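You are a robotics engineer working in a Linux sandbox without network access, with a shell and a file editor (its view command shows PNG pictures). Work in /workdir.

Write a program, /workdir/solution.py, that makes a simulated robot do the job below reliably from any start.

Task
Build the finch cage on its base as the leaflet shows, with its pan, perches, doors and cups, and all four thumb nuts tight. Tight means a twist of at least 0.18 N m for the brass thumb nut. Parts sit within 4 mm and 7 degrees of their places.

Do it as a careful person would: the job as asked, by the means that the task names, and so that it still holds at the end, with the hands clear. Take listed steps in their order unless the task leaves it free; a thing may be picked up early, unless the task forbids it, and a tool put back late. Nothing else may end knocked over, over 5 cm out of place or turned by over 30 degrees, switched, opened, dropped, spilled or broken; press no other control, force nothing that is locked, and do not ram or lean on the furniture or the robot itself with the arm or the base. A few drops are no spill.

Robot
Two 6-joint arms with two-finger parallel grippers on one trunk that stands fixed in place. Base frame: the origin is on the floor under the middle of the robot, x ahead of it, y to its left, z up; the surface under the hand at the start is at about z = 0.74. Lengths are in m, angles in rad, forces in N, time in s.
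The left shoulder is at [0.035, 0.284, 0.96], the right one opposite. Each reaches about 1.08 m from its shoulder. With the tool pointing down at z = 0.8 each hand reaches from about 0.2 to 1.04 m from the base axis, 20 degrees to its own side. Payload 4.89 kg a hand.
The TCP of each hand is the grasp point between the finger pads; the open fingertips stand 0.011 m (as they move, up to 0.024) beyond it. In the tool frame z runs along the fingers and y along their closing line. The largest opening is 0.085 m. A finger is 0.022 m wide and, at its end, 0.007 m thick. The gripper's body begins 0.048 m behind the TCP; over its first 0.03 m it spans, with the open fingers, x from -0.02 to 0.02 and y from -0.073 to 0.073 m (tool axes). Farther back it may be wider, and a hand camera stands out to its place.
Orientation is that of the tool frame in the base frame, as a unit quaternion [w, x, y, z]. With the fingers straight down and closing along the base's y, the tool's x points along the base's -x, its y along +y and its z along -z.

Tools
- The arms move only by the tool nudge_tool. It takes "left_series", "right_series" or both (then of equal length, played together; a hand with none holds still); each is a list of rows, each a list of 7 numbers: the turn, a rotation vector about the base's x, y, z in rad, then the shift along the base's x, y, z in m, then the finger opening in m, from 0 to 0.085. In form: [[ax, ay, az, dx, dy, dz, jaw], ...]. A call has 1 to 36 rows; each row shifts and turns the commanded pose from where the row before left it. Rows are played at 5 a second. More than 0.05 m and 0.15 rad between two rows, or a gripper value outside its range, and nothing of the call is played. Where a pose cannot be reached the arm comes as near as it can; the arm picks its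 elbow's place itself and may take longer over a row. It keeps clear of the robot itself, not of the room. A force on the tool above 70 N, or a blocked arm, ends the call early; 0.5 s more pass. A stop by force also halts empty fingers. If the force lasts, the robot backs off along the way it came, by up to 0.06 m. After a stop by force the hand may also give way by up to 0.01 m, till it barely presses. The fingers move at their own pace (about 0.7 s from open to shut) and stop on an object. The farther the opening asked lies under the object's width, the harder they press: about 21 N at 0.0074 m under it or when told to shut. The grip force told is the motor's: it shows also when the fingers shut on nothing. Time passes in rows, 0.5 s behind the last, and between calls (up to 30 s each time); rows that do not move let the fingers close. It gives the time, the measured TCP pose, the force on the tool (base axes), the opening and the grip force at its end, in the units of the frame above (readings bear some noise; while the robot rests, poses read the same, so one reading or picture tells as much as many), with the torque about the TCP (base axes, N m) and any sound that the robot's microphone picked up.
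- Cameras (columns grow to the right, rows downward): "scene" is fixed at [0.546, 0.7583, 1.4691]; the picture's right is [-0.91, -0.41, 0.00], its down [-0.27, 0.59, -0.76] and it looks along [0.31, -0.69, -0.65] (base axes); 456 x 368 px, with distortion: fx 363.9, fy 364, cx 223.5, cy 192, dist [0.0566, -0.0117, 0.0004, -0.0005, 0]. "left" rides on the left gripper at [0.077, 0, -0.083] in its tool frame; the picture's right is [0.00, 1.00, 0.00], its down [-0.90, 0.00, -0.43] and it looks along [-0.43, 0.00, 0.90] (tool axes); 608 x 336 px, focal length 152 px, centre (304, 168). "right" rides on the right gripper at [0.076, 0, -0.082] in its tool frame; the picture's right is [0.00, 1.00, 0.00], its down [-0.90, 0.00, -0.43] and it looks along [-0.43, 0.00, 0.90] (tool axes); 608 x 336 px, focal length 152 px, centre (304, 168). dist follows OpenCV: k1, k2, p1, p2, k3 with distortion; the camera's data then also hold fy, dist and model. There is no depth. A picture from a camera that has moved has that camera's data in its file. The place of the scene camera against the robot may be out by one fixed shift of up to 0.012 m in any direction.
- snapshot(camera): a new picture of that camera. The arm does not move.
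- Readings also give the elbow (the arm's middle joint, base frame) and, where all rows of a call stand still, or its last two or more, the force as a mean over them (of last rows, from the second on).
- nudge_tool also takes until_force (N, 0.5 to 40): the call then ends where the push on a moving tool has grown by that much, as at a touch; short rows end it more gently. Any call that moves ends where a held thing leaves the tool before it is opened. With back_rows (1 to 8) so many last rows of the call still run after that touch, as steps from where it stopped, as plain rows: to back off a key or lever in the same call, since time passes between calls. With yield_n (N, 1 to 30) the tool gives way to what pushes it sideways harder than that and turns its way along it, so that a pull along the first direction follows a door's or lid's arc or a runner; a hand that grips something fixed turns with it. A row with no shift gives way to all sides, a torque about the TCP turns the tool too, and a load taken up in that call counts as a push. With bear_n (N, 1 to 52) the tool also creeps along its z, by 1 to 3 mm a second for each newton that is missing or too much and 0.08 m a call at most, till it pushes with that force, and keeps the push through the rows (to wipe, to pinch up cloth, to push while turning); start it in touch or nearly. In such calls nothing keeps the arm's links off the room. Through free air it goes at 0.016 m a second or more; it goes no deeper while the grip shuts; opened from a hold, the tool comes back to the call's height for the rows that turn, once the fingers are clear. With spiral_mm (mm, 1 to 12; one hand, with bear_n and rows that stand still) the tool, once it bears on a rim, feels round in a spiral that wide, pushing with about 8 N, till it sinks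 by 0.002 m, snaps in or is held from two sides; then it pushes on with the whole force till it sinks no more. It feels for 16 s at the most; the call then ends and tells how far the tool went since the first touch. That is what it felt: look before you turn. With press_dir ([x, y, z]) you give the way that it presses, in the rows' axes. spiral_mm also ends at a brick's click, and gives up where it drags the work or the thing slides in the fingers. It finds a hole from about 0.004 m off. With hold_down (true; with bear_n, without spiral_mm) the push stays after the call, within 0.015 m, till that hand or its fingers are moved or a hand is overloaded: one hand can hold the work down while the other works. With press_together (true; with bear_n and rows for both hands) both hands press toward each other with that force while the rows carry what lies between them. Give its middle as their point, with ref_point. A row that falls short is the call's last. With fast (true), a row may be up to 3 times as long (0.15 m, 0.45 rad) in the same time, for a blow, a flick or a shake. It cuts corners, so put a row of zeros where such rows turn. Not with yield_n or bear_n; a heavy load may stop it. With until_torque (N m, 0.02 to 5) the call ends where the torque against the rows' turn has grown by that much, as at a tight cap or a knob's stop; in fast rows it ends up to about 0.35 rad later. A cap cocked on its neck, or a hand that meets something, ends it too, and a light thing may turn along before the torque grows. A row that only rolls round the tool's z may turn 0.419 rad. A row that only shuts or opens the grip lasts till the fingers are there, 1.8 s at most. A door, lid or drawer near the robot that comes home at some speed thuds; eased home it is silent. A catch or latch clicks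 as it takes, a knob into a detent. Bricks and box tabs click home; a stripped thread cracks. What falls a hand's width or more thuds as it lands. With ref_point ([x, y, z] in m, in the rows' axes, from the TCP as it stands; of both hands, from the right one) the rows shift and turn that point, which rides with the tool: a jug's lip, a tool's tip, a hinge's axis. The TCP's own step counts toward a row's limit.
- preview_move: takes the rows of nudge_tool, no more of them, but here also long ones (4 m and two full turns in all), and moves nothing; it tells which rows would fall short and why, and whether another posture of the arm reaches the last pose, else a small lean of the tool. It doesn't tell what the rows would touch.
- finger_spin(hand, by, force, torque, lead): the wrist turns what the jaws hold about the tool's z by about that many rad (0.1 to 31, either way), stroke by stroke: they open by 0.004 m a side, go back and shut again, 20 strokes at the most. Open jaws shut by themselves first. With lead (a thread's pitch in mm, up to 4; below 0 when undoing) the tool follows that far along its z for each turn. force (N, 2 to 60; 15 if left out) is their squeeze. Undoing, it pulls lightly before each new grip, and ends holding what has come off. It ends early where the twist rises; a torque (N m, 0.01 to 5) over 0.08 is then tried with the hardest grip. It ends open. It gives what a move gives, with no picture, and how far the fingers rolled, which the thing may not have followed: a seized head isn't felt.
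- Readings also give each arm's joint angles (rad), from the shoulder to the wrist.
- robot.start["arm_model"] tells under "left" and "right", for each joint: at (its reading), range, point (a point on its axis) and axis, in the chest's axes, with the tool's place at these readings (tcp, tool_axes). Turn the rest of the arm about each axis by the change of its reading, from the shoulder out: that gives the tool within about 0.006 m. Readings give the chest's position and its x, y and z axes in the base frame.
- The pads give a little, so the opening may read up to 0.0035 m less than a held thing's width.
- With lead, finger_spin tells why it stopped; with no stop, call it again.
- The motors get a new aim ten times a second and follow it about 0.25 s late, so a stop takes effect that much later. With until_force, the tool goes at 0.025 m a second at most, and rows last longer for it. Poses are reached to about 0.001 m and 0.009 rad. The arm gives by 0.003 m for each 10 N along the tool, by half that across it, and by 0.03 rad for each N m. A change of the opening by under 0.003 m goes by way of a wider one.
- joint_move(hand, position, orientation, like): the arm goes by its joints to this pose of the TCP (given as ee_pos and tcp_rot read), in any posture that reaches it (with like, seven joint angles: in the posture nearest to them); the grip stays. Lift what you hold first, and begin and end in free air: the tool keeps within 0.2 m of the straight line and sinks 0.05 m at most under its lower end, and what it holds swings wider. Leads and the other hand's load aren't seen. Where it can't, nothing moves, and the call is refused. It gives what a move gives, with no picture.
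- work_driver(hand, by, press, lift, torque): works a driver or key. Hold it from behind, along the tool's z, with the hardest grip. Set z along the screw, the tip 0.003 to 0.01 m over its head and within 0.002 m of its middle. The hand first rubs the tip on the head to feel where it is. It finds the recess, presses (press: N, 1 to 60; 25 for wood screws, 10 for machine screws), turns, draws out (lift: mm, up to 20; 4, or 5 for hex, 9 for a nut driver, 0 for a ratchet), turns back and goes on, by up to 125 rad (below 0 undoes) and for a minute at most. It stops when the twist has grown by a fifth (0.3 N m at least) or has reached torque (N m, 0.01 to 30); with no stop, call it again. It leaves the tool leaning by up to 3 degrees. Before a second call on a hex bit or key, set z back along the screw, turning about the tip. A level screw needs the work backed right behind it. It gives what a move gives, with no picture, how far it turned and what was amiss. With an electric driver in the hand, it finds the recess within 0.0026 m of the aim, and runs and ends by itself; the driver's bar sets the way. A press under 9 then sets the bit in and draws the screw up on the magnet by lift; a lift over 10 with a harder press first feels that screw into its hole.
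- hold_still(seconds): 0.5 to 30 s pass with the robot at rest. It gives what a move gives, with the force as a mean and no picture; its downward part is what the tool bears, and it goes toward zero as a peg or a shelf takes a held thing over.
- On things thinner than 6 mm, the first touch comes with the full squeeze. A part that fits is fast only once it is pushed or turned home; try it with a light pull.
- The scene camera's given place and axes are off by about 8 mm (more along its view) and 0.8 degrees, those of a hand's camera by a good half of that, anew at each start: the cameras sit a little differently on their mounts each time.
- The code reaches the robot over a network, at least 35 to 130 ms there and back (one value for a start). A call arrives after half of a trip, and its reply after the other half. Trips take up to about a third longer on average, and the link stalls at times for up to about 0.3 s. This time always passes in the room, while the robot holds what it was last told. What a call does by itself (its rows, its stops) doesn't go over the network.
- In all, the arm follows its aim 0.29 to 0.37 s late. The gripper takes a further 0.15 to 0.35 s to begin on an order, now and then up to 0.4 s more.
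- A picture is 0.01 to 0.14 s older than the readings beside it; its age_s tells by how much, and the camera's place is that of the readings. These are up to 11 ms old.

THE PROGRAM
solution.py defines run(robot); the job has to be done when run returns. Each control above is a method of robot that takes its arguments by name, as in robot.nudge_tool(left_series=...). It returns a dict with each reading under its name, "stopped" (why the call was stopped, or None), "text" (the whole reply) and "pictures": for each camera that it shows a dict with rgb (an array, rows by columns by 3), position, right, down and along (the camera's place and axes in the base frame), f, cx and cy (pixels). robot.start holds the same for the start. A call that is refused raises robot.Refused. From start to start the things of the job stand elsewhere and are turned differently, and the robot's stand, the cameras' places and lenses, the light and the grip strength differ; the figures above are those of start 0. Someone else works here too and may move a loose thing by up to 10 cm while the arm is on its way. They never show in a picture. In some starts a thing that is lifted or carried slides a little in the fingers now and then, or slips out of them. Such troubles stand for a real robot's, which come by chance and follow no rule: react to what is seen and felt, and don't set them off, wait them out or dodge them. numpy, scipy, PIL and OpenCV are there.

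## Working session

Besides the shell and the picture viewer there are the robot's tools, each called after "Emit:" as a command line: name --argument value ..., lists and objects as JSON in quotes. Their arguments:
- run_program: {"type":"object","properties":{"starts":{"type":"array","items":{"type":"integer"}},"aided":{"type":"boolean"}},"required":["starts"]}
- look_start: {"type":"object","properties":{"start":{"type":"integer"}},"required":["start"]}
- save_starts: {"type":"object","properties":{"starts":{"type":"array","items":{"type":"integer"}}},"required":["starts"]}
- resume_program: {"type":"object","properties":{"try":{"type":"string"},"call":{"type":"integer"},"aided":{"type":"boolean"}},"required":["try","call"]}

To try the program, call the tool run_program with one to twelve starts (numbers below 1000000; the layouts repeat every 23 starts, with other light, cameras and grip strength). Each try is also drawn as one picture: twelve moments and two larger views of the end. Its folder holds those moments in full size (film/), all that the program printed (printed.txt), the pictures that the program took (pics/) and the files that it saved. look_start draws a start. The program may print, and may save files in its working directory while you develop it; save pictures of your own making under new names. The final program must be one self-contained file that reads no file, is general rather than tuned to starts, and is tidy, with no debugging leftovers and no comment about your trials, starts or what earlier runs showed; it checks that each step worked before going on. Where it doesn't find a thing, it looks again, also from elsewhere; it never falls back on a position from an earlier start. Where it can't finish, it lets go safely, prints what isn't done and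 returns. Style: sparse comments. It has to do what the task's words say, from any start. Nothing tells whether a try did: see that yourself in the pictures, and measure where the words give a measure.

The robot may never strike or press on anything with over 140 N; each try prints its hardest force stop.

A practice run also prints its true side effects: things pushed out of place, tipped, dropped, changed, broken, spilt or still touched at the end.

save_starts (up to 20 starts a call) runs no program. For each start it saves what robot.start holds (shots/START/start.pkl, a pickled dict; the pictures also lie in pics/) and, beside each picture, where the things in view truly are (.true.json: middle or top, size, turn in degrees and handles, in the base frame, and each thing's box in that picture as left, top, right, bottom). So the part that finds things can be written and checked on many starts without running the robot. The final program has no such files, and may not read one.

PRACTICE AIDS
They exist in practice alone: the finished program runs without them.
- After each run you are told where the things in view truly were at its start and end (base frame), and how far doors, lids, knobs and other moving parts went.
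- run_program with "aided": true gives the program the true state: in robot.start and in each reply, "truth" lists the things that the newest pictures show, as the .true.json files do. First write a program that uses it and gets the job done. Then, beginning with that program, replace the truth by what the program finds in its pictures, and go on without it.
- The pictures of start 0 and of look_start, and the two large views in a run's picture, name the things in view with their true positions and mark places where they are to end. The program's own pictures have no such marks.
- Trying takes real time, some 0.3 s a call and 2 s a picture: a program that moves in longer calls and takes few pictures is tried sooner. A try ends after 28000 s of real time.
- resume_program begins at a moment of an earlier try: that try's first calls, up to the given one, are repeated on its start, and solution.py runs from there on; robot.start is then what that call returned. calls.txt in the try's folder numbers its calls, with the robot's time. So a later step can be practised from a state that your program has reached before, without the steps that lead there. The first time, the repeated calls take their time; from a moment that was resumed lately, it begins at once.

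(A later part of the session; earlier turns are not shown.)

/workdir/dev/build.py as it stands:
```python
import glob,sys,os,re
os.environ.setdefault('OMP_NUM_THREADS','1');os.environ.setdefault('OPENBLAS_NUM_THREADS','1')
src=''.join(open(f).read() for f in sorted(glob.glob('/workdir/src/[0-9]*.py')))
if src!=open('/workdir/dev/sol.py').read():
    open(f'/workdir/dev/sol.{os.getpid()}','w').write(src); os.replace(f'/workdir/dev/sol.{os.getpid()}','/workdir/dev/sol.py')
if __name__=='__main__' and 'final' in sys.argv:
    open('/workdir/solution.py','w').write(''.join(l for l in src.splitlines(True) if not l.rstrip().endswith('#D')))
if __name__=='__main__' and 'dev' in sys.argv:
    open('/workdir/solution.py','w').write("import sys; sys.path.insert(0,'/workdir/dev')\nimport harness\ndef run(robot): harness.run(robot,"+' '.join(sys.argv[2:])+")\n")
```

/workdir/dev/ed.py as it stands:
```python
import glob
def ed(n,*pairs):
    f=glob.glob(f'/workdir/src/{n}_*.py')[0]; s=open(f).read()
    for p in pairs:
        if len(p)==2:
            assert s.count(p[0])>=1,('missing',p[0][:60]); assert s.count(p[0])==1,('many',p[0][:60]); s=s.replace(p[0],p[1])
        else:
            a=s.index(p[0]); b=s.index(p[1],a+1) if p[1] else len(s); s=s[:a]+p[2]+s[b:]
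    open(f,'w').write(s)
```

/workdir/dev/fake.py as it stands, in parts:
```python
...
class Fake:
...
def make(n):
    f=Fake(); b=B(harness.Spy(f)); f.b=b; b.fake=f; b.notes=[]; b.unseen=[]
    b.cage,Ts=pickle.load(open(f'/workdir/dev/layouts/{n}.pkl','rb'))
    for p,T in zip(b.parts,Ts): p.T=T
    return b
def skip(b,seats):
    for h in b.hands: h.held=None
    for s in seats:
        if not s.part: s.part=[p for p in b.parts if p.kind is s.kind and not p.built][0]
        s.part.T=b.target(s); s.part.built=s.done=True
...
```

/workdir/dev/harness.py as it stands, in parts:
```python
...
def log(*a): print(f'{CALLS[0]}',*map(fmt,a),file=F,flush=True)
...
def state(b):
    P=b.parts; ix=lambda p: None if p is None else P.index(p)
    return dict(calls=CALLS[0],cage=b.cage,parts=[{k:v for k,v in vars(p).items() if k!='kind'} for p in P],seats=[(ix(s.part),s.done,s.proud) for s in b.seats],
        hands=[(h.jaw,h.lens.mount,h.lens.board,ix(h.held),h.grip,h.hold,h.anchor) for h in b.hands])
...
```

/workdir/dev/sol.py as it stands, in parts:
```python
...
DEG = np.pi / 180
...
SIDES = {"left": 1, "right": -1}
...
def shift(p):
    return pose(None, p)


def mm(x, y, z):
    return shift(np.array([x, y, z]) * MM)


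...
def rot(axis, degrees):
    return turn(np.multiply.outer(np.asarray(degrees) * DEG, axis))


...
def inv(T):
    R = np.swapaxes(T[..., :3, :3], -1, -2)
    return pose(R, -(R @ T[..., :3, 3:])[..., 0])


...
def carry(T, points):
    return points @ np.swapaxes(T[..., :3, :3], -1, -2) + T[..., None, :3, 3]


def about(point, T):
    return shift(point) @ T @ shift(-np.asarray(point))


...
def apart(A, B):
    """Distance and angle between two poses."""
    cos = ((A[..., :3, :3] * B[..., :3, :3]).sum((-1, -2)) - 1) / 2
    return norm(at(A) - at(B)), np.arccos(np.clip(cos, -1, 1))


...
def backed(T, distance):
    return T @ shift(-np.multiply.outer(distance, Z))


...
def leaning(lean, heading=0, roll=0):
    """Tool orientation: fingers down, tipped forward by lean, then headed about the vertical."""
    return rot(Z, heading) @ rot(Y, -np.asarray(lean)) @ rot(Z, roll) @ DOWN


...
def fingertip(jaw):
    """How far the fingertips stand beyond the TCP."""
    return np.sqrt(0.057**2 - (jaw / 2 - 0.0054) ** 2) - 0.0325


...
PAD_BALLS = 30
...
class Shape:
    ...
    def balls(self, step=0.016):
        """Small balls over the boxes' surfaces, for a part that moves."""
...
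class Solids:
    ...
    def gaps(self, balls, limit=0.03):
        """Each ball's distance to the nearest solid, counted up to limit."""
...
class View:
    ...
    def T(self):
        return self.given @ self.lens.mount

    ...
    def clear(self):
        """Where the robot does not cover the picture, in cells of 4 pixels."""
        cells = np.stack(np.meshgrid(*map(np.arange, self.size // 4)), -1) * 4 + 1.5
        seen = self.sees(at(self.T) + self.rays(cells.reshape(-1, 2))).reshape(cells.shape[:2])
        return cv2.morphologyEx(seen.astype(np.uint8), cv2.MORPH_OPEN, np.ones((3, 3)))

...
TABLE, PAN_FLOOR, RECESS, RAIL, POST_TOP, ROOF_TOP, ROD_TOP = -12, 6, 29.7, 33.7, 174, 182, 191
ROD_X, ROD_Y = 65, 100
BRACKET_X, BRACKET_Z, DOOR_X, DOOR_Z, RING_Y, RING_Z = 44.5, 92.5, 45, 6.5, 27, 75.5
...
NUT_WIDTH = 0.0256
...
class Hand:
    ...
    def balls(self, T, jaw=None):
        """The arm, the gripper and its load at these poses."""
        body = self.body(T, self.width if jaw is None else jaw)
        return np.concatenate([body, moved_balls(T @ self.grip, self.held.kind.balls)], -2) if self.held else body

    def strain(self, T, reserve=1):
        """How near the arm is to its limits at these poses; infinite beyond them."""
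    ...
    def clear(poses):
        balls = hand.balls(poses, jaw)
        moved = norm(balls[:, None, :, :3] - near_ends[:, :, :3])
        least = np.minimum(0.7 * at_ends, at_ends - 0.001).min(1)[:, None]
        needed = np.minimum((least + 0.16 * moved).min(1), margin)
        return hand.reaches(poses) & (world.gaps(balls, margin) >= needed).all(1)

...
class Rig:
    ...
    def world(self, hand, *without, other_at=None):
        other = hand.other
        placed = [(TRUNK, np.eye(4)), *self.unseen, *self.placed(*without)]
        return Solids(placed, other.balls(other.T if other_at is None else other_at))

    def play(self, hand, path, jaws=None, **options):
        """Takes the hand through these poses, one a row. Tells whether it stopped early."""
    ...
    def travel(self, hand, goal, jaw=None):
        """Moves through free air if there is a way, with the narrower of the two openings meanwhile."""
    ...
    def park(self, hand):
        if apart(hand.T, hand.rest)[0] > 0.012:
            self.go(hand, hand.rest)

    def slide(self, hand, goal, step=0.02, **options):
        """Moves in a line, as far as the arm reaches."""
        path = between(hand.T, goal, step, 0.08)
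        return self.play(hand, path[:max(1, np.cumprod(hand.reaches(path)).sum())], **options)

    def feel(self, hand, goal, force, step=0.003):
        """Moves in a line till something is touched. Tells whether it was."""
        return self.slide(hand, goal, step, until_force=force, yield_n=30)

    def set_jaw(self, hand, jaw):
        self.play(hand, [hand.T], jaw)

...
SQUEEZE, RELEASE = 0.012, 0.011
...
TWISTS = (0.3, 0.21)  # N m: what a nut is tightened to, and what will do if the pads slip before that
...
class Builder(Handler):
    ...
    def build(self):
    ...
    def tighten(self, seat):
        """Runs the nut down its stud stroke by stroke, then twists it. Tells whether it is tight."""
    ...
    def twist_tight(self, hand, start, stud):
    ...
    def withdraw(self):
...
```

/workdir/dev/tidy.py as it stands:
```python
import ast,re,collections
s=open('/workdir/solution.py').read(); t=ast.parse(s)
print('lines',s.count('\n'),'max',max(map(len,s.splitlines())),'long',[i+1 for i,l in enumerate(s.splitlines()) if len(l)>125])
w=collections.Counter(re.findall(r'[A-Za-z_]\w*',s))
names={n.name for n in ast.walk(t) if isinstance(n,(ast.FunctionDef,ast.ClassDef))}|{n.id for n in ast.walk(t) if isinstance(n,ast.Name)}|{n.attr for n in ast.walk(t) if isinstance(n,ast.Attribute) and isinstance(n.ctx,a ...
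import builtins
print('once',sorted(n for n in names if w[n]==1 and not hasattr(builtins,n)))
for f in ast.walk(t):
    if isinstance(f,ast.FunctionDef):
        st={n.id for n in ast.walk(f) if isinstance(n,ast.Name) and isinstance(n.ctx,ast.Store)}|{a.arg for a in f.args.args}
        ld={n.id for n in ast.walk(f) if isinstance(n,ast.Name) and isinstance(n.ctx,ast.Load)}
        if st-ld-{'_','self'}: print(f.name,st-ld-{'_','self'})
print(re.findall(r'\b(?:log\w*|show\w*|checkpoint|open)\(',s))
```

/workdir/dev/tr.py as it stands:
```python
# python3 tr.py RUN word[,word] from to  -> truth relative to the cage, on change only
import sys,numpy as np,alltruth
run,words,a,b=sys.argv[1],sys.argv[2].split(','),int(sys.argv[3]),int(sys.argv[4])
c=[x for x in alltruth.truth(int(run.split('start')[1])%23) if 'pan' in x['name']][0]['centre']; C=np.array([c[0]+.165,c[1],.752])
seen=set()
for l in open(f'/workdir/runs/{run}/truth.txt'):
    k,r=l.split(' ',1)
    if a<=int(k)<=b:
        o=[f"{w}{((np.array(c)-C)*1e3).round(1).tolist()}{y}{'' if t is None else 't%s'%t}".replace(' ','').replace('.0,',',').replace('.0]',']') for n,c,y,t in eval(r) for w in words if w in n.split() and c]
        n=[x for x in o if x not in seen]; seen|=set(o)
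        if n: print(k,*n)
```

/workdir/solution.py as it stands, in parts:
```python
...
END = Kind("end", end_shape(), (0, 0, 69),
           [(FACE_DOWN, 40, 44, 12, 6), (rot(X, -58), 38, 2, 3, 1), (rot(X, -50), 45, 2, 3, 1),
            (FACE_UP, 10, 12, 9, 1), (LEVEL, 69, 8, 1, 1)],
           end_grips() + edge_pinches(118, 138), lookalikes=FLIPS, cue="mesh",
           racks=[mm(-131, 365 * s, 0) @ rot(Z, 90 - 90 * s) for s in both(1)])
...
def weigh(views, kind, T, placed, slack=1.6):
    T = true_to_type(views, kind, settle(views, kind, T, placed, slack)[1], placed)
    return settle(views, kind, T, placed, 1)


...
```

```bash
cd /workdir/dev; for p in "13 590" "18 516" "36 586" "41 531"; do set -- $p; echo == $1; python3 tr.py 032_start$1 post,front,door,pan $2 700 | cut -c1-330; grep -A30 "== nudge" ../runs/032_start$1/log.txt | grep " uf" | cut -c1-120 | tail -4; done
```

```text
== 13
590 pan[-33,-3,17]-89.0t0 post[64,99,102]1.0t0 post[66,-101,102]179.0t0 post[-66,99,102]-90.0t0 post[-64,-101,102]-89.0t0 front[-64,-2,103]-89.0t0 door[-79,-48,70]-89.0t3 door[-80,43,70]-89.0t2
603 door[-79,-48,70]-89.0t2
604 door[-80,43,70]-89.0t1
605 front[-63,-2,103]-90.0t1 door[-79,-48,70]-90.0t2 door[-80,43,70]-90.0t1
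606 front[-63,-2,103]-90.0t0 door[-78,-47,70]-90.0t2 door[-79,43,70]-90.0t2
607 door[-78,-47,69]-90.0t3
610 front[-63,0,103]-90.0t0 door[-78,-46,70]-90.0t3 door[-78,45,70]-90.0t2
611 door[-78,-46,69]-90.0t3 door[-79,45,70]-90.0t2
605   mv 1311s r 3 uf1.5 [-92.2 -0.3 134.5] e [-0.6 -0.1 0.1] 0.28 F [0.1 -0.1 0.9] w4.6 
606   mv 1312s r 4 uf1.5 [-91.7 -0.5 134.7] e [-1.0 -0.3 0.2] 0.31 F [-1.8 0.3 0.7] w4.2 F!
609   mv 1317s r 4 uf3 [-97.7 0.2 134.7] e [0.1 0.2 0.2] 0.43 F [-0.1 0.3 -0.1] w4.2 
610   mv 1320s r 22 uf4 [-91.9 -0.4 134.9] e [-5.1 -0.4 0.4] 0.24 F [0.1 1.0 0.7] w4.7 F!
== 18
516 pan[-33,2,17]-90.0t0 post[65,100,102]-180.0t0 post[64,-101,102]0.0t0 post[-64,100,102]-90.0t0 post[-65,-100,102]-91.0t0 front[-63,0,103]-90.0t1 door[-78,-44,69]-90.0t3 door[-78,45,69]-90.0t3
525 front[-62,0,103]-90.0t0 door[-78,-44,70]-90.0t3 door[-77,45,70]-90.0t2
529 front[-62,1,103]-90.0t0
530 front[-63,1,103]-90.0t1
524   mv 1125s l 4 uf3 [-97.5 0.2 134.0] e [0.3 0.2 -0.5] 0.35 F [0.2 -0.1 -0.7] w4.8 
525   mv 1129s l 22 uf1.5 [-90.7 0.1 134.3] e [-3.9 0.1 -0.2] 0.33 F [0.0 0.5 1.1] w4.8 F!
528   mv 1133s l 3 uf3 [-98.6 -0.0 134.1] e [-0.8 -0.0 -0.4] 0.26 F [-1.3 -0.8 1.5] w4.8 
529   mv 1137s l 24 uf4 [-90.2 0.5 134.0] e [-3.4 0.5 -0.5] 0.35 F [-0.5 0.5 -0.4] w0.2 F!
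== 36
586 pan[-31,-1,17]-90.0t0 post[66,100,102]1.0t0 post[65,-101,102]180.0t0 post[-64,100,102]-91.0t0 post[-65,-100,102]-91.0t0 front[-63,-1,103]-90.0t0 door[-78,-47,69]-90.0t3 door[-78,44,69]-90.0t3
595 front[-62,-1,103]-90.0t0 door[-77,-47,70]-90.0t3 door[-77,44,70]-90.0t3
596 front[-63,-1,103]-90.0t1 door[-77,44,69]-90.0t3
599 post[-64,100,102]-90.0t0 post[-64,-100,102]-91.0t0
594   mv 1313s r 4 uf3 [-97.1 0.5 134.9] e [0.7 0.5 0.4] 0.47 F [-0.4 -0.7 -0.5] w3.2 
595   mv 1317s r 21 uf1.5 [-92.0 0.4 134.8] e [-5.2 0.4 0.3] 0.43 F [-0.1 0.2 -0.9] w3.2 F!
598   mv 1321s r 4 uf3 [-97.4 -0.3 133.9] e [0.4 -0.3 -0.6] 0.22 F [-0.1 -0.6 0.3] w3.2 
599   mv 1325s r 22 uf4 [-91.7 -0.4 134.1] e [-4.9 -0.4 -0.4] 0.26 F [-1.2 0.4 0.6] w1.1 F!
== 41
531 pan[-31,0,17]-90.0t0 post[65,99,102]180.0t0 post[65,-100,102]0.0t0 post[-65,100,102]-90.0t0 post[-66,-101,102]-90.0t0 front[-64,0,103]-90.0t0 door[-80,-45,69]-90.0t3 door[-79,45,69]-90.0t3
532 door[-80,-45,70]-90.0t3 door[-79,45,70]-90.0t3
545 front[-63,0,103]-90.0t0 door[-79,-45,70]-90.0t2 door[-79,45,70]-90.0t2
546 door[-78,-45,70]-90.0t3 door[-78,46,70]-90.0t3
547 front[-64,0,103]-90.0t1 door[-79,-45,69]-90.0t3 door[-79,46,69]-90.0t3
550 door[-78,-45,70]-90.0t2 door[-78,45,70]-90.0t2
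551 door[-78,45,69]-90.0t3
545   mv 1225s l 4 uf1.5 [-92.2 0.0 134.4] e [0.1 0.1 0.1] 0.03 F [0.0 -0.5 0.0] w3.2 
546   mv 1226s l 2 uf1.5 [-91.8 0.4 134.4] e [-0.4 0.5 0.1] 0.03 F [0.2 -0.6 -0.1] w3.2 F!
549   mv 1230s l 3 uf3 [-98.0 -0.2 134.4] e [-0.3 -0.2 -0.1] 0.06 F [0.3 -0.4 0.4] w3.2 
550   mv 1234s l 23 uf4 [-91.5 -0.1 134.2] e [-4.8 -0.1 -0.3] 0.06 F [-0.3 -0.2 -0.2] w3.0 F!
```

```bash
cd /workdir/dev; cat > /tmp/e2.py <<'EOF'
import sys; sys.path.insert(0,'/workdir/dev')
from ed import ed
ed(80,('''    def twist_tight(''','''    def withdraw''','''    def twist_tight(self, hand, start, stud):
        def resists(torque):
            self.slide(hand, start, yield_n=30)
            self.set_jaw(hand, NUT_WIDTH - SQUEEZE)
            stopped = self.play(hand, about(stud, rot(Z, -np.arange(2, 41, 2))) @ hand.T, until_torque=torque)
            log("twist", torque, stopped, apart(start, hand.T)[1] / DEG, hand.torque * 100)  #D
            self.set_jaw(hand, NUT_WIDTH + RELEASE)
            return stopped

        if resists(TIGHT) or any([resists(SNUG), resists(TIGHT)]):
            return True
        self.slide(hand, start)
        return False

    def ease_front_in(self):
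        """Takes up the play of the front, and so of the doors and perches, with a light push of the fingertips."""
        touch = backed(self.cage @ mm(-ROD_X, 0, RAIL + BRACKET_Z) @ leaning(70), fingertip(0))
        start, near, end = shift(np.outer((-0.025, -0.01, 0), self.cage[:3, 0])) @ touch
        hand = min(self.hands, key=lambda hand: hand.strain(end))
        self.park(hand.other)
        if self.travel(hand, start, 0.004):
            self.feel(hand, near, 3, 0.005)
            self.feel(hand, end, 4, 0.0005)
            self.slide(hand, start, 0.008)

'''),
('TWISTS = (0.3, 0.21)','TIGHT, SNUG = 0.3, 0.21'),
('[1:12], until_torque=TWISTS[-1]','[1:12], until_torque=SNUG'),
('yield_n=30, until_torque=TWISTS[-1]','yield_n=30, until_torque=SNUG'),
('''        builder.build()
''','''        builder.build()
        builder.ease_front_in()
'''))
EOF
python3 /tmp/e2.py; python3 build.py; grep -n TWISTS sol.py; cat > /tmp/tease.py <<'EOF'
import sys; sys.path.insert(0,'/workdir/dev')
from fake import *
nt=Fake.nudge_tool; L=[]
def n2(s,**kw):
    r=nt(s,**kw); h='left' if 'left_series' in kw else 'right'; L.append((h[0],len(kw[h+'_series']),(carry(inv(s.b.cage),np.array([r[h+'_ee_pos']]))[0]*1e3).round().astype(int).tolist()))
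    for h in SIDES:
        if abs(r[h+'_width']-.0136)<.001: r[h+'_width']=s.state[h+'_width']=NUT_WIDTH
    return r
Fake.nudge_tool=n2
for st in range(23):
    harness.F=open('/tmp/log.txt','w'); b=make(st); harness.QUIET=True
    skip(b,sum(b.steps[:-1],[]))
    try: b.build()
    except Trouble as t: print('T',t); skip(b,b.seats)
    L.clear(); b.ease_front_in(); h=[h for h in b.hands if h.name[0]==L[-1][0]][0]
    g=b.world(h).gaps(h.balls(h.T[None]),.05)[0]; n=len(L); b.withdraw()
    print(st,n,L[n-4:n-1],'gap pads %.0f rest %.0f'%(g[:PAD_BALLS].min()*1e3,g[PAD_BALLS:].min()*1e3),L[n:] and L[-1][1])
s=[s for s in b.seats if s.thread][0]; s.proud=.006; b.fake.turned=0; L.clear(); print(Builder.tighten(b,s),len(L))
s.proud=.0005; b.fake.turned=0; L.clear(); print(Builder.tighten(b,s),len(L))
EOF
python3 /tmp/tease.py | cut -c1-200
```

```text
0 5 [('r', 24, [-113, 0, 134]), ('r', 4, [-98, 0, 134]), ('r', 21, [-88, 0, 134])] gap pads 20 rest 47 15
1 5 [('l', 14, [-113, 0, 134]), ('l', 4, [-98, 0, 134]), ('l', 21, [-88, 0, 134])] gap pads 20 rest 47 14
2 5 [('r', 24, [-113, 0, 134]), ('r', 3, [-98, 0, 134]), ('r', 20, [-88, 0, 134])] gap pads 20 rest 47 14
3 5 [('r', 25, [-113, 0, 134]), ('r', 4, [-98, 0, 134]), ('r', 21, [-88, 0, 134])] gap pads 20 rest 47 14
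4 5 [('r', 27, [-113, 0, 134]), ('r', 4, [-98, 0, 134]), ('r', 21, [-88, 0, 134])] gap pads 20 rest 47 13
5 5 [('r', 26, [-113, 0, 134]), ('r', 3, [-98, 0, 134]), ('r', 21, [-88, 0, 134])] gap pads 20 rest 47 15
6 5 [('r', 24, [-113, 0, 134]), ('r', 3, [-98, 0, 134]), ('r', 20, [-88, 0, 134])] gap pads 20 rest 47 15
7 5 [('r', 25, [-113, 0, 134]), ('r', 3, [-98, 0, 134]), ('r', 20, [-88, 0, 134])] gap pads 20 rest 47 15
8 5 [('l', 14, [-113, 0, 134]), ('l', 4, [-98, 0, 134]), ('l', 21, [-88, 0, 134])] gap pads 20 rest 47 15
9 5 [('l', 19, [-113, 0, 134]), ('l', 3, [-98, 0, 134]), ('l', 20, [-88, 0, 134])] gap pads 20 rest 47 14
10 5 [('r', 27, [-113, 0, 134]), ('r', 4, [-98, 0, 134]), ('r', 20, [-88, 0, 134])] gap pads 20 rest 47 13
11 5 [('r', 25, [-113, 0, 134]), ('r', 4, [-98, 0, 134]), ('r', 21, [-88, 0, 134])] gap pads 20 rest 47 16
12 5 [('r', 25, [-113, 0, 134]), ('r', 3, [-98, 0, 134]), ('r', 20, [-88, 0, 134])] gap pads 20 rest 47 15
13 5 [('r', 27, [-113, 0, 134]), ('r', 4, [-98, 0, 134]), ('r', 21, [-88, 0, 134])] gap pads 20 rest 47 16
14 5 [('l', 14, [-113, 0, 134]), ('l', 4, [-98, 0, 134]), ('l', 21, [-88, 0, 134])] gap pads 20 rest 47 14
15 5 [('l', 15, [-113, 0, 134]), ('l', 3, [-98, 0, 134]), ('l', 20, [-88, 0, 134])] gap pads 20 rest 47 14
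16 5 [('r', 27, [-113, 0, 134]), ('r', 4, [-98, 0, 134]), ('r', 21, [-88, 0, 134])] gap pads 20 rest 47 13
17 5 [('l', 14, [-113, 0, 134]), ('l', 3, [-98, 0, 134]), ('l', 20, [-88, 0, 134])] gap pads 20 rest 47 15
18 5 [('l', 14, [-113, 0, 134]), ('l', 4, [-98, 0, 134]), ('l', 21, [-88, 0, 134])] gap pads 20 rest 47 14
19 5 [('r', 29, [-113, 0, 134]), ('r', 3, [-98, 0, 134]), ('r', 20, [-88, 0, 134])] gap pads 20 rest 47 15
20 5 [('l', 19, [-113, 0, 134]), ('l', 3, [-98, 0, 134]), ('l', 20, [-88, 0, 134])] gap pads 20 rest 47 16
21 5 [('l', 14, [-113, 0, 134]), ('l', 3, [-98, 0, 134]), ('l', 20, [-88, 0, 134])] gap pads 20 rest 47 14
22 5 [('r', 26, [-113, 0, 134]), ('r', 3, [-98, 0, 134]), ('r', 20, [-88, 0, 134])] gap pads 20 rest 47 15
True 56
False 103
```

```bash
cd /workdir; python3 dev/build.py final; python3 dev/tidy.py; cp solution.py finals/v4.py; for s in 13 18; do grep "== " runs/032_start$s/log.txt | awk '{print $3,$4,$NF}' | tr '\n' ';' ; echo; done; ls -la --time-style=full-iso runs/032_start13/solution.py; python3 dev/build.py dev "guard=200,until='roof'"; cat solution.py
```

```text
lines 2220 max 123 long []
once []
['log(', 'shown(', 'shown(', 'shown(', 'shown(', 'shown(', 'shown(', 'shows(', 'shows(', 'shows(']
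pan 172s 07:32;rear left 07:33;rear right 07:35;front left 07:37;front right 07:39;back 444s 07:40;front 488s 07:41;left end 07:42;right end 07:44;left perch 07:47;left perch 07:48;left door 07:49;right door 07:52;roof 948s 07:54;rear left 07:55;front left 08:05;nudge 1291s 1291s;
pan 72s 07:31;rear left 07:32;rear right 07:33;front left 07:35;front right 07:36;back 345s 07:38;front 389s 07:39;left end 07:40;right end 07:42;left perch 07:43;left perch 07:44;left door 07:45;right door 07:47;roof 770s 07:49;front right 07:51;rear right 07:57;nudge 1115s 1115s;
-rw-r--r-- 1 agent agent 125 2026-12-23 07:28:16.552074540 +0000 runs/032_start13/solution.py
import sys; sys.path.insert(0,'/workdir/dev')
import harness
def run(robot): harness.run(robot,guard=200,until='roof')
```

Emit:
run_program --starts '[13,418,465,493]' --aided true

```text
start 13: the program ran to its end; ended at 1036 s after 482 calls; force stops 0; side effects: none; picture: runs/034_start13/film.png
truly, at the start (base frame, m): zinc sand pan middle [0.745, 0.0, 0.763], turned -90.0 degrees; grooved post middle [0.915, 0.225, 0.824], turned -90.0 degrees; grooved post middle [0.915, -0.225, 0.824], turned -90.0 degrees; grooved post middle [0.915, 0.287, 0.824], turned -90.0 degrees; grooved post middle [0.915, -0.287, 0.824], turned -90.0 degrees; cage front middle [1.003, 0.333, 0.821], turned -90.0 degrees; cage back middle [1.071, 0.333, 0.821], turned 90.0 degrees; ringed cage end middle [0.754, 0.355, 0.77], turned -80.0 degrees; yellow seed cup middle [0.801, 0.456, 0.759], turned -91.0 degrees; sliding mesh door middle [0.71, 0.124, 0.763], turned 173.0 degrees; wooden perch middle [0.754, -0.265, 0.769], turned 0.0 degrees; ringed cage end middle [0.711, -0.441, 0.774], turned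 29.0 degrees; blue water cup middle [0.928, -0.435, 0.771], turned -166.0 degrees; sliding mesh door middle [0.841, 0.197, 0.762], turned 167.0 degrees; wooden perch middle [0.819, -0.265, 0.769], turned 0.0 degrees; cage roof middle [1.105, -0.372, 0.776], turned 55.0 degrees
truly, at the end (base frame, m): zinc sand pan middle [0.878, -0.001, 0.769], turned -90.0 degrees; grooved post middle [0.975, 0.099, 0.854], turned 0.0 degrees; grooved post middle [0.975, -0.1, 0.854], turned -91.0 degrees; grooved post middle [0.844, 0.099, 0.854], turned -89.0 degrees; grooved post middle [0.845, -0.101, 0.854], turned -88.0 degrees; cage front middle [0.845, -0.001, 0.855], turned -90.0 degrees; cage back middle [0.969, -0.001, 0.855], turned 90.0 degrees; ringed cage end middle [0.91, 0.123, 0.855], turned -180.0 degrees; yellow seed cup middle [0.801, 0.456, 0.759], turned -91.0 degrees; sliding mesh door middle [0.83, -0.046, 0.822], turned -90.0 degrees; wooden perch middle [0.912, 0.044, 0.883], turned 90.0 degrees; ringed cage end middle [0.91, -0.123, 0.855], turned 0.0 degrees; blue water cup middle [0.928, -0.435, 0.771], turned -166.0 degrees; sliding mesh door middle [0.829, 0.044, 0.822], turned -90.0 degrees; wooden perch middle [0.912, -0.046, 0.883], turned -90.0 degrees; cage roof middle [1.105, -0.372, 0.776], turned 55.0 degrees
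Trying again: the end is held the other way round.

start 418: the program ran to its end; ended at 781 s after 356 calls; force stops 0; side effects: none; picture: runs/034_start418/film.png
truly, at the start (base frame, m): zinc sand pan middle [0.695, -0.1, 0.763], turned -90.0 degrees; grooved post middle [0.865, 0.125, 0.824], turned -90.0 degrees; grooved post middle [0.865, -0.325, 0.824], turned -90.0 degrees; grooved post middle [0.865, 0.187, 0.824], turned -90.0 degrees; grooved post middle [0.865, -0.387, 0.824], turned -90.0 degrees; cage front middle [0.953, 0.233, 0.821], turned -90.0 degrees; cage back middle [1.021, 0.233, 0.821], turned 90.0 degrees; ringed cage end middle [0.664, 0.341, 0.768], turned 14.0 degrees; yellow seed cup middle [0.792, 0.329, 0.771], turned -90.0 degrees; sliding mesh door middle [0.87, 0.341, 0.751], turned -158.0 degrees; wooden perch middle [0.704, -0.365, 0.769], turned 0.0 degrees; ringed cage end middle [0.72, -0.549, 0.76], turned 46.0 degrees; blue water cup middle [0.641, -0.389, 0.771], turned -65.0 degrees; sliding mesh door middle [0.785, 0.209, 0.763], turned -171.0 degrees; wooden perch middle [0.769, -0.365, 0.769], turned 0.0 degrees; cage roof middle [1.062, -0.425, 0.776], turned 169.0 degrees
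truly, at the end (base frame, m): zinc sand pan middle [0.829, -0.101, 0.769], turned -90.0 degrees; grooved post middle [0.925, 0.0, 0.854], turned -179.0 degrees; grooved post middle [0.926, -0.2, 0.854], turned 0.0 degrees; grooved post middle [0.794, 0.0, 0.854], turned -90.0 degrees; grooved post middle [0.796, -0.2, 0.854], turned -89.0 degrees; cage front middle [0.797, -0.101, 0.855], turned -90.0 degrees; cage back middle [0.919, -0.1, 0.855], turned 90.0 degrees; ringed cage end middle [0.86, 0.023, 0.855], turned -180.0 degrees; yellow seed cup middle [0.792, 0.329, 0.771], turned -90.0 degrees; sliding mesh door middle [0.781, -0.145, 0.822], turned -90.0 degrees; wooden perch middle [0.861, -0.055, 0.883], turned 90.0 degrees; ringed cage end middle [0.86, -0.223, 0.855], turned 0.0 degrees; blue water cup middle [0.641, -0.389, 0.771], turned -65.0 degrees; sliding mesh door middle [0.781, -0.056, 0.822], turned -90.0 degrees; wooden perch middle [0.862, -0.145, 0.883], turned 90.0 degrees; cage roof middle [1.062, -0.425, 0.776], turned 169.0 degrees

start 465: the program ran to its end; ended at 771 s after 357 calls; force stops 0; side effects: none; picture: runs/034_start465/film.png
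truly, at the start (base frame, m): zinc sand pan middle [0.695, 0.0, 0.763], turned -90.0 degrees; grooved post middle [0.865, 0.225, 0.824], turned -90.0 degrees; grooved post middle [0.865, -0.225, 0.824], turned -90.0 degrees; grooved post middle [0.865, 0.287, 0.824], turned -90.0 degrees; grooved post middle [0.865, -0.287, 0.824], turned -90.0 degrees; cage front middle [0.953, 0.333, 0.821], turned -90.0 degrees; cage back middle [1.021, 0.333, 0.821], turned 90.0 degrees; ringed cage end middle [0.667, 0.243, 0.77], turned 165.0 degrees; yellow seed cup middle [0.755, 0.473, 0.759], turned 84.0 degrees; sliding mesh door middle [0.848, 0.162, 0.76], turned -22.0 degrees; wooden perch middle [0.704, -0.265, 0.769], turned 0.0 degrees; ringed cage end middle [0.753, -0.389, 0.774], turned -3.0 degrees; blue water cup middle [0.723, -0.144, 0.771], turned 6.0 degrees; sliding mesh door middle [0.879, 0.4, 0.763], turned 96.0 degrees; wooden perch middle [0.769, -0.265, 0.769], turned 0.0 degrees; cage roof middle [1.008, -0.377, 0.776], turned 76.0 degrees
truly, at the end (base frame, m): zinc sand pan middle [0.829, 0.001, 0.769], turned -90.0 degrees; grooved post middle [0.925, 0.1, 0.854], turned -179.0 degrees; grooved post middle [0.925, -0.1, 0.854], turned 0.0 degrees; grooved post middle [0.795, 0.101, 0.854], turned -90.0 degrees; grooved post middle [0.795, -0.1, 0.854], turned -89.0 degrees; cage front middle [0.796, 0.0, 0.855], turned -90.0 degrees; cage back middle [0.919, 0.0, 0.855], turned 90.0 degrees; ringed cage end middle [0.86, 0.124, 0.855], turned -180.0 degrees; yellow seed cup middle [0.755, 0.473, 0.759], turned 84.0 degrees; sliding mesh door middle [0.78, 0.045, 0.822], turned -90.0 degrees; wooden perch middle [0.861, 0.045, 0.883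], turned 90.0 degrees; ringed cage end middle [0.861, -0.124, 0.855], turned 0.0 degrees; blue water cup middle [0.723, -0.144, 0.771], turned 6.0 degrees; sliding mesh door middle [0.781, -0.044, 0.822], turned -90.0 degrees; wooden perch middle [0.861, -0.044, 0.883], turned -90.0 degrees; cage roof middle [1.008, -0.377, 0.776], turned 76.0 degrees

start 493: the program ran to its end; ended at 861 s after 412 calls; force stops 0; side effects: none; picture: runs/034_start493/film.png
truly, at the start (base frame, m): zinc sand pan middle [0.695, -0.1, 0.763], turned -90.0 degrees; grooved post middle [0.865, 0.125, 0.824], turned -90.0 degrees; grooved post middle [0.865, -0.325, 0.824], turned -90.0 degrees; grooved post middle [0.865, 0.187, 0.824], turned -90.0 degrees; grooved post middle [0.865, -0.387, 0.824], turned -90.0 degrees; cage front middle [0.953, 0.233, 0.821], turned -90.0 degrees; cage back middle [1.021, 0.233, 0.821], turned 90.0 degrees; ringed cage end middle [0.768, 0.297, 0.772], turned -123.0 degrees; yellow seed cup middle [0.885, 0.357, 0.759], turned -118.0 degrees; sliding mesh door middle [0.63, 0.196, 0.763], turned 79.0 degrees; wooden perch middle [0.704, -0.365, 0.769], turned 0.0 degrees; ringed cage end middle [0.674, -0.574, 0.758], turned 167.0 degrees; blue water cup middle [0.654, -0.368, 0.771], turned -166.0 degrees; sliding mesh door middle [0.915, 0.183, 0.763], turned -86.0 degrees; wooden perch middle [0.769, -0.365, 0.769], turned 0.0 degrees; cage roof middle [1.038, -0.463, 0.776], turned -165.0 degrees
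truly, at the end (base frame, m): zinc sand pan middle [0.829, -0.1, 0.769], turned -90.0 degrees; grooved post middle [0.925, 0.001, 0.854], turned -180.0 degrees; grooved post middle [0.925, -0.2, 0.854], turned 0.0 degrees; grooved post middle [0.796, 0.0, 0.854], turned -89.0 degrees; grooved post middle [0.796, -0.2, 0.854], turned -91.0 degrees; cage front middle [0.798, -0.1, 0.855], turned -90.0 degrees; cage back middle [0.919, -0.099, 0.855], turned 90.0 degrees; ringed cage end middle [0.861, 0.024, 0.855], turned -180.0 degrees; yellow seed cup middle [0.885, 0.357, 0.759], turned -118.0 degrees; sliding mesh door middle [0.783, -0.146, 0.821], turned -90.0 degrees; wooden perch middle [0.862, -0.055, 0.883], turned -90.0 degrees; ringed cage end middle [0.86, -0.223, 0.855], turned 0.0 degrees; blue water cup middle [0.654, -0.368, 0.771], turned -166.0 degrees; sliding mesh door middle [0.783, -0.054, 0.821], turned -90.0 degrees; wooden perch middle [0.863, -0.144, 0.883], turned -90.0 degrees; cage roof middle [1.038, -0.463, 0.776], turned -165.0 degrees
```

```bash
cd /workdir; python3 dev/build.py final; cmp solution.py finals/v4.py && echo same; awk '/== right end/,/== left perch/' runs/034_start13/log.txt | grep -v " mv " | cut -c1-150 | head -30; grep -n "#" solution.py | grep -v "# ----" | sed 's/.*# //' | tr '\n' '|'
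```

```text
same
274 == right end 572s cpu83 10:10
279 track end 0.16[263,-342,28]t134E[446,102,1]
279 near 0.46[215,-402,47]t103E[409,44,13] 0.37[291,-282,32]t92E[285,-405,-93]
283 track end 0.17[215,-403,48]t102E[410,43,14]
283 near 0.41[219,-380,37]t138E[404,75,10] 0.34[308,-369,42]t87E[500,78,9]
289 track end -
289 near 0.33[242,-371,29]t73E[429,70,-1] 0.25[204,-343,1]t94E[404,100,12]
335 tour 0.62[-214,-452,28]t90E[0,-1,0] 0.42[194,-374,24]t58E[382,76,-6] 0.41[182,-408,46]t113E[371,43,15] 0.34[236,-449,44]t60E[424,-5,14]
339 track end 0.64[-214,-452,28]t90E[-1,-1,-1]
339 near 0.46[-198,-465,31]t46E[14,-11,3] 0.41[-115,-422,42]t112E[92,27,52]
339 pick end right 5.39 at[-63.7 0.0 74.1] z[0.9 0.0 -0.4] skew0 open21 world z[-0.5 -0.6 -0.6] x[0.6 -0.7 0.2]
342 confirm 0.61 True 0.67[-214,-452,28]t90E[-29,-13,34]
344 lift 30 [12.0 12.0 12.0 12.0 12.0 12.0 12.0 12.0 12.0 12.0 12.0 12.0 12.0 12.0 12.0]
345 meet [-222.2 -50.5 118.9] [0.7 0.7 -0.1] at[9.5 0.0 141.0] z[-0.7 0.0 -0.7] skew0 open21 world z[0.0 -0.6 -0.8] x[0.8 0.5 -0.4]
350 inhand 2 0.39 [0.6 -0.9 -1.4 0.1 4.1 0.2] SLID 0.60 [0.6 -0.9 -1.4 0.1 4.1 0.2] [-184,-3,127]t32E[-30,26,-22]
350 side 0.57 0.65
350 TROUBLE the end is held the other way round
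350 == right end 734s cpu112 10:15
350 meet [-232.0 -36.8 148.5] [0.7 0.7 -0.1] at[9.5 0.0 141.0] z[-0.7 0.0 -0.7] skew0 open21 world z[-0.5 -0.8 -0.3] x[-0.6 0.0 0.8]
355 inhand 2 0.49 [-1.3 -1.9 -0.6 0.2 4.2 0.3] SLID 0.69 [-1.3 -1.9 -0.6 0.2 4.2 0.3] [-185,0,128]t38E[-1,0,-2]
355 side 0.55 0.55
355 meet [-232.0 -37.2 149.4] [0.7 0.7 -0.1] at[9.5 0.0 141.0] z[-0.7 0.0 -0.7] skew0 open21 world z[-0.5 -0.8 -0.3] x[-0.6 0.0 0.8]
357 inhand 3 0.51 [-1.2 -1.6 -0.9 0.2 4.2 -0.1] SLID 0.61 [-1.2 -1.6 -0.9 0.2 4.2 -0.1] [-185,0,129]t38E[-1,0,-2]
357 side 0.56 0.56
362 put right end left tool z [0.7 0.0 -0.7] x [0.7 0.0 0.7]
366 inhand 2 0.61 [-0.0 0.3 -0.2 0.0 -0.0 -0.0]  0.62 [-0.1 0.2 -0.1 0.2 0.0 -0.1] [0,-100,273]t0E[0,0,-2]
366 side 0.61 0.61
366 base 0.72 0.77 [-0.1 -0.7 -0.0]
369 probe 0 12.67 [0,-100,230]t0E[0,0,-2]
371 left -1.37 True
a box hides points up to this share of the way to them|point, direction, two face normals, kind, radius, weight, group|middle, half sizes, what it hides|points that show the part's colour|brass may glare white|The cage's frame lies on the work board under the middle of the base, x towards the leaflet.|half the side of the square at a pad's tip|mm and degrees that move it about a mm|tool poses at which taking it failed: in the room, and on the part|the fingers hide and shade the knob|the part and the grip with which it was taken|its pose in the tool frame: as last seen, and as taken|where unfound things may stand|The left camera's places in the cage's frame, with the tool's lean, heading and roll.|a bracket can tip over between the pads|the hand's own camera cannot judge the distance|last resort: lay it down better|N m: what a nut is tightened to, and what will do if the pads slip before that|it has slipped here, perhaps into its place|it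 has met the front, and the channels lie just before that|it could stand beside its rod|
```

```bash
cd /workdir/dev; python3 -c "
from ed import ed
ed(60,('part.T = weigh(views, kind, T, placed)[1] if kind is END else T','part.T = T'))"; cd ..; python3 dev/build.py final; python3 dev/tidy.py | head -2; diff finals/v4.py solution.py; cp solution.py finals/v4.py; python3 -c "import solution; print('imports', solution.run)"
```

```text
lines 2220 max 123 long []
once []
1682c1682
<                     part.T = weigh(views, kind, T, placed)[1] if kind is END else T
---
>                     part.T = T
imports <function run at 0x7f3be3b6e5c0>
```

Emit:
run_program --starts '[415,463,502,551]'

```text
start 415: the program ran to its end; ended at 1825 s after 805 calls; force stops 0; side effects: none; picture: runs/035_start415/film.png
truly, at the start (base frame, m): zinc sand pan middle [0.695, 0.1, 0.763], turned -90.0 degrees; grooved post middle [0.865, 0.325, 0.824], turned -90.0 degrees; grooved post middle [0.865, -0.125, 0.824], turned -90.0 degrees; grooved post middle [0.865, 0.387, 0.824], turned -90.0 degrees; grooved post middle [0.865, -0.187, 0.824], turned -90.0 degrees; cage front middle [0.953, 0.433, 0.821], turned -90.0 degrees; cage back middle [1.021, 0.433, 0.821], turned 90.0 degrees; ringed cage end middle [0.76, 0.57, 0.76], turned 100.0 degrees; yellow seed cup middle [1.08, 0.438, 0.771], turned -149.0 degrees; sliding mesh door middle [0.642, 0.355, 0.763], turned 151.0 degrees; wooden perch middle [0.704, -0.161, 0.769], turned 0.0 degrees; ringed cage end middle [0.708, -0.3, 0.772], turned 14.0 degrees; blue water cup middle [0.863, -0.378, 0.759], turned 136.0 degrees; sliding mesh door middle [0.827, 0.421, 0.763], turned -126.0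 degrees; wooden perch middle [0.769, -0.165, 0.769], turned 0.0 degrees; cage roof middle [1.034, -0.308, 0.776], turned 122.0 degrees
truly, at the end (base frame, m): zinc sand pan middle [0.829, 0.101, 0.769], turned -90.0 degrees; grooved post middle [0.925, 0.201, 0.854], turned -179.0 degrees; grooved post middle [0.926, 0.001, 0.854], turned 0.0 degrees; grooved post middle [0.796, 0.201, 0.854], turned -89.0 degrees; grooved post middle [0.796, 0.0, 0.854], turned 179.0 degrees; cage front middle [0.798, 0.1, 0.855], turned -90.0 degrees; cage back middle [0.919, 0.1, 0.855], turned 90.0 degrees; ringed cage end middle [0.86, -0.023, 0.855], turned 0.0 degrees; yellow seed cup middle [0.86, 0.228, 0.86], turned 126.0 degrees; sliding mesh door middle [0.783, 0.146, 0.821], turned -90.0 degrees; wooden perch middle [0.859, 0.146, 0.883], turned 90.0 degrees; ringed cage end middle [0.861, 0.224, 0.855], turned 180.0 degrees; blue water cup middle [0.861, -0.028, 0.86], turned -71.0 degrees; sliding mesh door middle [0.783, 0.056, 0.821], turned -90.0 degrees; wooden perch middle [0.859, 0.055, 0.883], turned -90.0 degrees; cage roof middle [0.86, 0.1, 0.95], turned 90.0 degrees
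Trying again: the post slipped out of the fingers.
Trying again: the fingers did not get hold of the post.
Trying again: the blue cup has shifted in the fingers.
Trying again: the blue cup has shifted in the fingers.
The cage is built and its nuts are tight.

start 463: the program ran to its end; ended at 1765 s after 771 calls; force stops 0; side effects: none; picture: runs/035_start463/film.png
truly, at the start (base frame, m): zinc sand pan middle [0.745, -0.05, 0.763], turned -90.0 degrees; grooved post middle [0.915, 0.175, 0.824], turned -90.0 degrees; grooved post middle [0.915, -0.275, 0.824], turned -90.0 degrees; grooved post middle [0.915, 0.237, 0.824], turned -90.0 degrees; grooved post middle [0.915, -0.337, 0.824], turned -90.0 degrees; cage front middle [1.003, 0.283, 0.821], turned -90.0 degrees; cage back middle [1.071, 0.283, 0.821], turned 90.0 degrees; ringed cage end middle [0.784, 0.327, 0.77], turned 179.0 degrees; yellow seed cup middle [0.948, 0.42, 0.759], turned -46.0 degrees; sliding mesh door middle [0.87, 0.416, 0.751], turned 84.0 degrees; wooden perch middle [0.754, -0.315, 0.769], turned 0.0 degrees; ringed cage end middle [0.73, -0.477, 0.776], turned -73.0 degrees; blue water cup middle [0.796, -0.444, 0.771], turned -178.0 degrees; sliding mesh door middle [0.738, 0.219, 0.763], turned -3.0 degrees; wooden perch middle [0.819, -0.315, 0.769], turned 0.0 degrees; cage roof middle [1.07, -0.395, 0.776], turned -73.0 degrees
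truly, at the end (base frame, m): zinc sand pan middle [0.879, -0.051, 0.769], turned -90.0 degrees; grooved post middle [0.975, 0.049, 0.854], turned 0.0 degrees; grooved post middle [0.975, -0.151, 0.854], turned -90.0 degrees; grooved post middle [0.844, 0.05, 0.854], turned -92.0 degrees; grooved post middle [0.845, -0.15, 0.854], turned -89.0 degrees; cage front middle [0.846, -0.051, 0.855], turned -90.0 degrees; cage back middle [0.969, -0.051, 0.855], turned 90.0 degrees; ringed cage end middle [0.91, 0.073, 0.855], turned 180.0 degrees; yellow seed cup middle [0.91, 0.075, 0.86], turned -126.0 degrees; sliding mesh door middle [0.832, -0.095, 0.821], turned -90.0 degrees; wooden perch middle [0.908, -0.006, 0.883], turned 90.0 degrees; ringed cage end middle [0.911, -0.174, 0.855], turned 0.0 degrees; blue water cup middle [0.91, -0.177, 0.86], turned -52.0 degrees; sliding mesh door middle [0.831, -0.005, 0.821], turned -90.0 degrees; wooden perch middle [0.909, -0.096, 0.883], turned -90.0 degrees; cage roof middle [0.909, -0.051, 0.95], turned -90.0 degrees
The cage is built and its nuts are tight.

start 502: the program ran to its end; ended at 2082 s after 878 calls; force stops 0; side effects: none; picture: runs/035_start502/film.png
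truly, at the start (base frame, m): zinc sand pan middle [0.745, -0.05, 0.763], turned -90.0 degrees; grooved post middle [0.915, 0.175, 0.824], turned -90.0 degrees; grooved post middle [0.915, -0.275, 0.824], turned -90.0 degrees; grooved post middle [0.915, 0.237, 0.824], turned -90.0 degrees; grooved post middle [0.915, -0.337, 0.824], turned -90.0 degrees; cage front middle [1.003, 0.283, 0.821], turned -90.0 degrees; cage back middle [1.071, 0.283, 0.821], turned 90.0 degrees; ringed cage end middle [0.791, 0.346, 0.768], turned -8.0 degrees; yellow seed cup middle [0.911, 0.422, 0.759], turned -45.0 degrees; sliding mesh door middle [0.712, 0.208, 0.763], turned -141.0 degrees; wooden perch middle [0.754, -0.315, 0.769], turned 0.0 degrees; ringed cage end middle [0.86, -0.534, 0.758], turned 154.0 degrees; blue water cup middle [0.926, -0.208, 0.771], turned -90.0 degrees; sliding mesh door middle [0.829, 0.107, 0.763], turned -90.0 degrees; wooden perch middle [0.819, -0.315, 0.769], turned 0.0 degrees; cage roof middle [1.114, -0.401, 0.776], turned 6.0 degrees
truly, at the end (base frame, m): zinc sand pan middle [0.879, -0.049, 0.769], turned -90.0 degrees; grooved post middle [0.976, 0.05, 0.854], turned 0.0 degrees; grooved post middle [0.975, -0.151, 0.854], turned -90.0 degrees; grooved post middle [0.846, 0.05, 0.854], turned -90.0 degrees; grooved post middle [0.846, -0.15, 0.854], turned -89.0 degrees; cage front middle [0.847, -0.051, 0.855], turned -90.0 degrees; cage back middle [0.969, -0.051, 0.855], turned 90.0 degrees; ringed cage end middle [0.91, 0.073, 0.855], turned 180.0 degrees; yellow seed cup middle [0.91, 0.076, 0.86], turned 121.0 degrees; sliding mesh door middle [0.832, -0.095, 0.821], turned -90.0 degrees; wooden perch middle [0.91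, -0.007, 0.883], turned 90.0 degrees; ringed cage end middle [0.91, -0.174, 0.855], turned 0.0 degrees; blue water cup middle [0.91, -0.177, 0.86], turned -87.0 degrees; sliding mesh door middle [0.833, -0.006, 0.821], turned -90.0 degrees; wooden perch middle [0.909, -0.095, 0.883], turned -90.0 degrees; cage roof middle [0.91, -0.051, 0.95], turned 90.0 degrees
Trying again: the left hand has no free way.
Trying again: the back has shifted in the fingers.
Trying again: the thumb nut slipped out of the fingers.
The cage is built and its nuts are tight.

start 551: the program ran to its end; ended at 1728 s after 710 calls; force stops 0; side effects: none; picture: runs/035_start551/film.png
truly, at the start (base frame, m): zinc sand pan middle [0.695, 0.0, 0.763], turned -90.0 degrees; grooved post middle [0.865, 0.225, 0.824], turned -90.0 degrees; grooved post middle [0.865, -0.225, 0.824], turned -90.0 degrees; grooved post middle [0.865, 0.287, 0.824], turned -90.0 degrees; grooved post middle [0.865, -0.287, 0.824], turned -90.0 degrees; cage front middle [0.953, 0.333, 0.821], turned -90.0 degrees; cage back middle [1.021, 0.333, 0.821], turned 90.0 degrees; ringed cage end middle [0.745, 0.521, 0.758], turned 172.0 degrees; yellow seed cup middle [0.623, 0.301, 0.771], turned 43.0 degrees; sliding mesh door middle [0.632, 0.157, 0.763], turned 108.0 degrees; wooden perch middle [0.704, -0.265, 0.769], turned 0.0 degrees; ringed cage end middle [0.683, -0.439, 0.762], turned -20.0 degrees; blue water cup middle [0.796, -0.46, 0.759], turned -49.0 degrees; sliding mesh door middle [0.818, 0.24, 0.76], turned -122.0 degrees; wooden perch middle [0.769, -0.265, 0.769], turned 0.0 degrees; cage roof middle [1.052, -0.368, 0.776], turned 171.0 degrees
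truly, at the end (base frame, m): zinc sand pan middle [0.828, -0.001, 0.769], turned -90.0 degrees; grooved post middle [0.925, 0.1, 0.854], turned -180.0 degrees; grooved post middle [0.925, -0.101, 0.854], turned -2.0 degrees; grooved post middle [0.794, 0.1, 0.854], turned -90.0 degrees; grooved post middle [0.795, -0.1, 0.854], turned -90.0 degrees; cage front middle [0.796, 0.0, 0.855], turned -90.0 degrees; cage back middle [0.919, -0.001, 0.855], turned 90.0 degrees; ringed cage end middle [0.861, 0.123, 0.855], turned 180.0 degrees; yellow seed cup middle [0.86, 0.128, 0.86], turned 109.0 degrees; sliding mesh door middle [0.782, -0.045, 0.821], turned -90.0 degrees; wooden perch middle [0.858, 0.045, 0.883], turned 90.0 degrees; ringed cage end middle [0.86, -0.124, 0.855], turned 0.0 degrees; blue water cup middle [0.86, -0.128, 0.86], turned 77.0 degrees; sliding mesh door middle [0.781, 0.045, 0.821], turned -90.0 degrees; wooden perch middle [0.858, -0.046, 0.883], turned -90.0 degrees; cage roof middle [0.86, 0.0, 0.95], turned -90.0 degrees
Trying again: the pan may have been moved.
The cage is built and its nuts are tight.
```

```bash
cd /workdir/dev; (timeout 120 python3 nutchk.py 035_start415 035_start463 2>&1 | cut -c1-200) & timeout 120 python3 nutchk.py 035_start502 035_start551 2>&1 | cut -c1-200; wait; cd ..; cmp solution.py runs/035_start502/solution.py && echo "solution.py = the tried one"; for d in runs/031_* runs/033_* runs/035_*; do echo "$d: $(sed 's/Trying again: //' $d/printed.txt | tr '\n' ' ' | cut -c1-330)"; done
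```

```text
035_start502 | [102, 86, 44, 77] | rear left 0.60[1.2, 0.5, -0.9] | rear right 0.70[-0.3, -1.0, -0.5] | front left 0.65[1.1, -0.2, -1.1] | front right 0.65[-0.6, 0.1, -1.8]
035_start551 | [64, 67, 43, 44] | rear left 0.74[-0.6, -0.0, -0.3] | rear right 0.68[-0.2, -0.2, -0.6] | front left 0.71[0.1, 0.3, 0.2] | front right 0.64[-0.2, 0.2, -1.0]
035_start415 | [58, 76, 44, 45] | rear left 0.72[-0.7, -0.2, 0.3] | rear right 0.69[-0.4, -0.2, -0.9] | front left 0.79[0.1, -0.0, 0.3] | front right 0.74[-0.2, 0.7, -0.1]
035_start463 | [101, 70, 44, 44] | rear left 0.75[-0.2, -0.6, -0.3] | rear right 0.67[-0.1, 0.2, -1.0] | front left 0.69[0.0, -0.4, -0.2] | front right 0.71[-0.1, -0.3, -0.4]
solution.py = the tried one
runs/031_start317: The cage is built and its nuts are tight. 
runs/031_start342: the perch may have been moved. the blue cup is not in its place. the blue cup is not to be found. the blue cup is not to be found. the blue cup is not to be found. the blue cup is not to be found. the blue cup is not to be found. the blue cup is not to be found. the blue cup is not to be found. the blue cup is not to be found. G
runs/031_start381: The cage is built and its nuts are tight. 
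runs/031_start393: the post slipped out of the fingers. the post slipped out of the fingers. the back has shifted in the fingers. the door may have been moved. The cage is built and its nuts are tight. 
runs/033_start414: the fingers did not get hold of the thumb nut. The cage is built and its nuts are tight. 
runs/033_start446: The cage is built and its nuts are tight. 
runs/033_start494: The cage is built and its nuts are tight. 
runs/033_start544: The cage is built and its nuts are tight. 
runs/035_start415: the post slipped out of the fingers. the fingers did not get hold of the post. the blue cup has shifted in the fingers. the blue cup has shifted in the fingers. The cage is built and its nuts are tight. 
runs/035_start463: The cage is built and its nuts are tight. 
runs/035_start502: the left hand has no free way. the back has shifted in the fingers. the thumb nut slipped out of the fingers. The cage is built and its nuts are tight. 
runs/035_start551: the pan may have been moved. The cage is built and its nuts are tight. 
```

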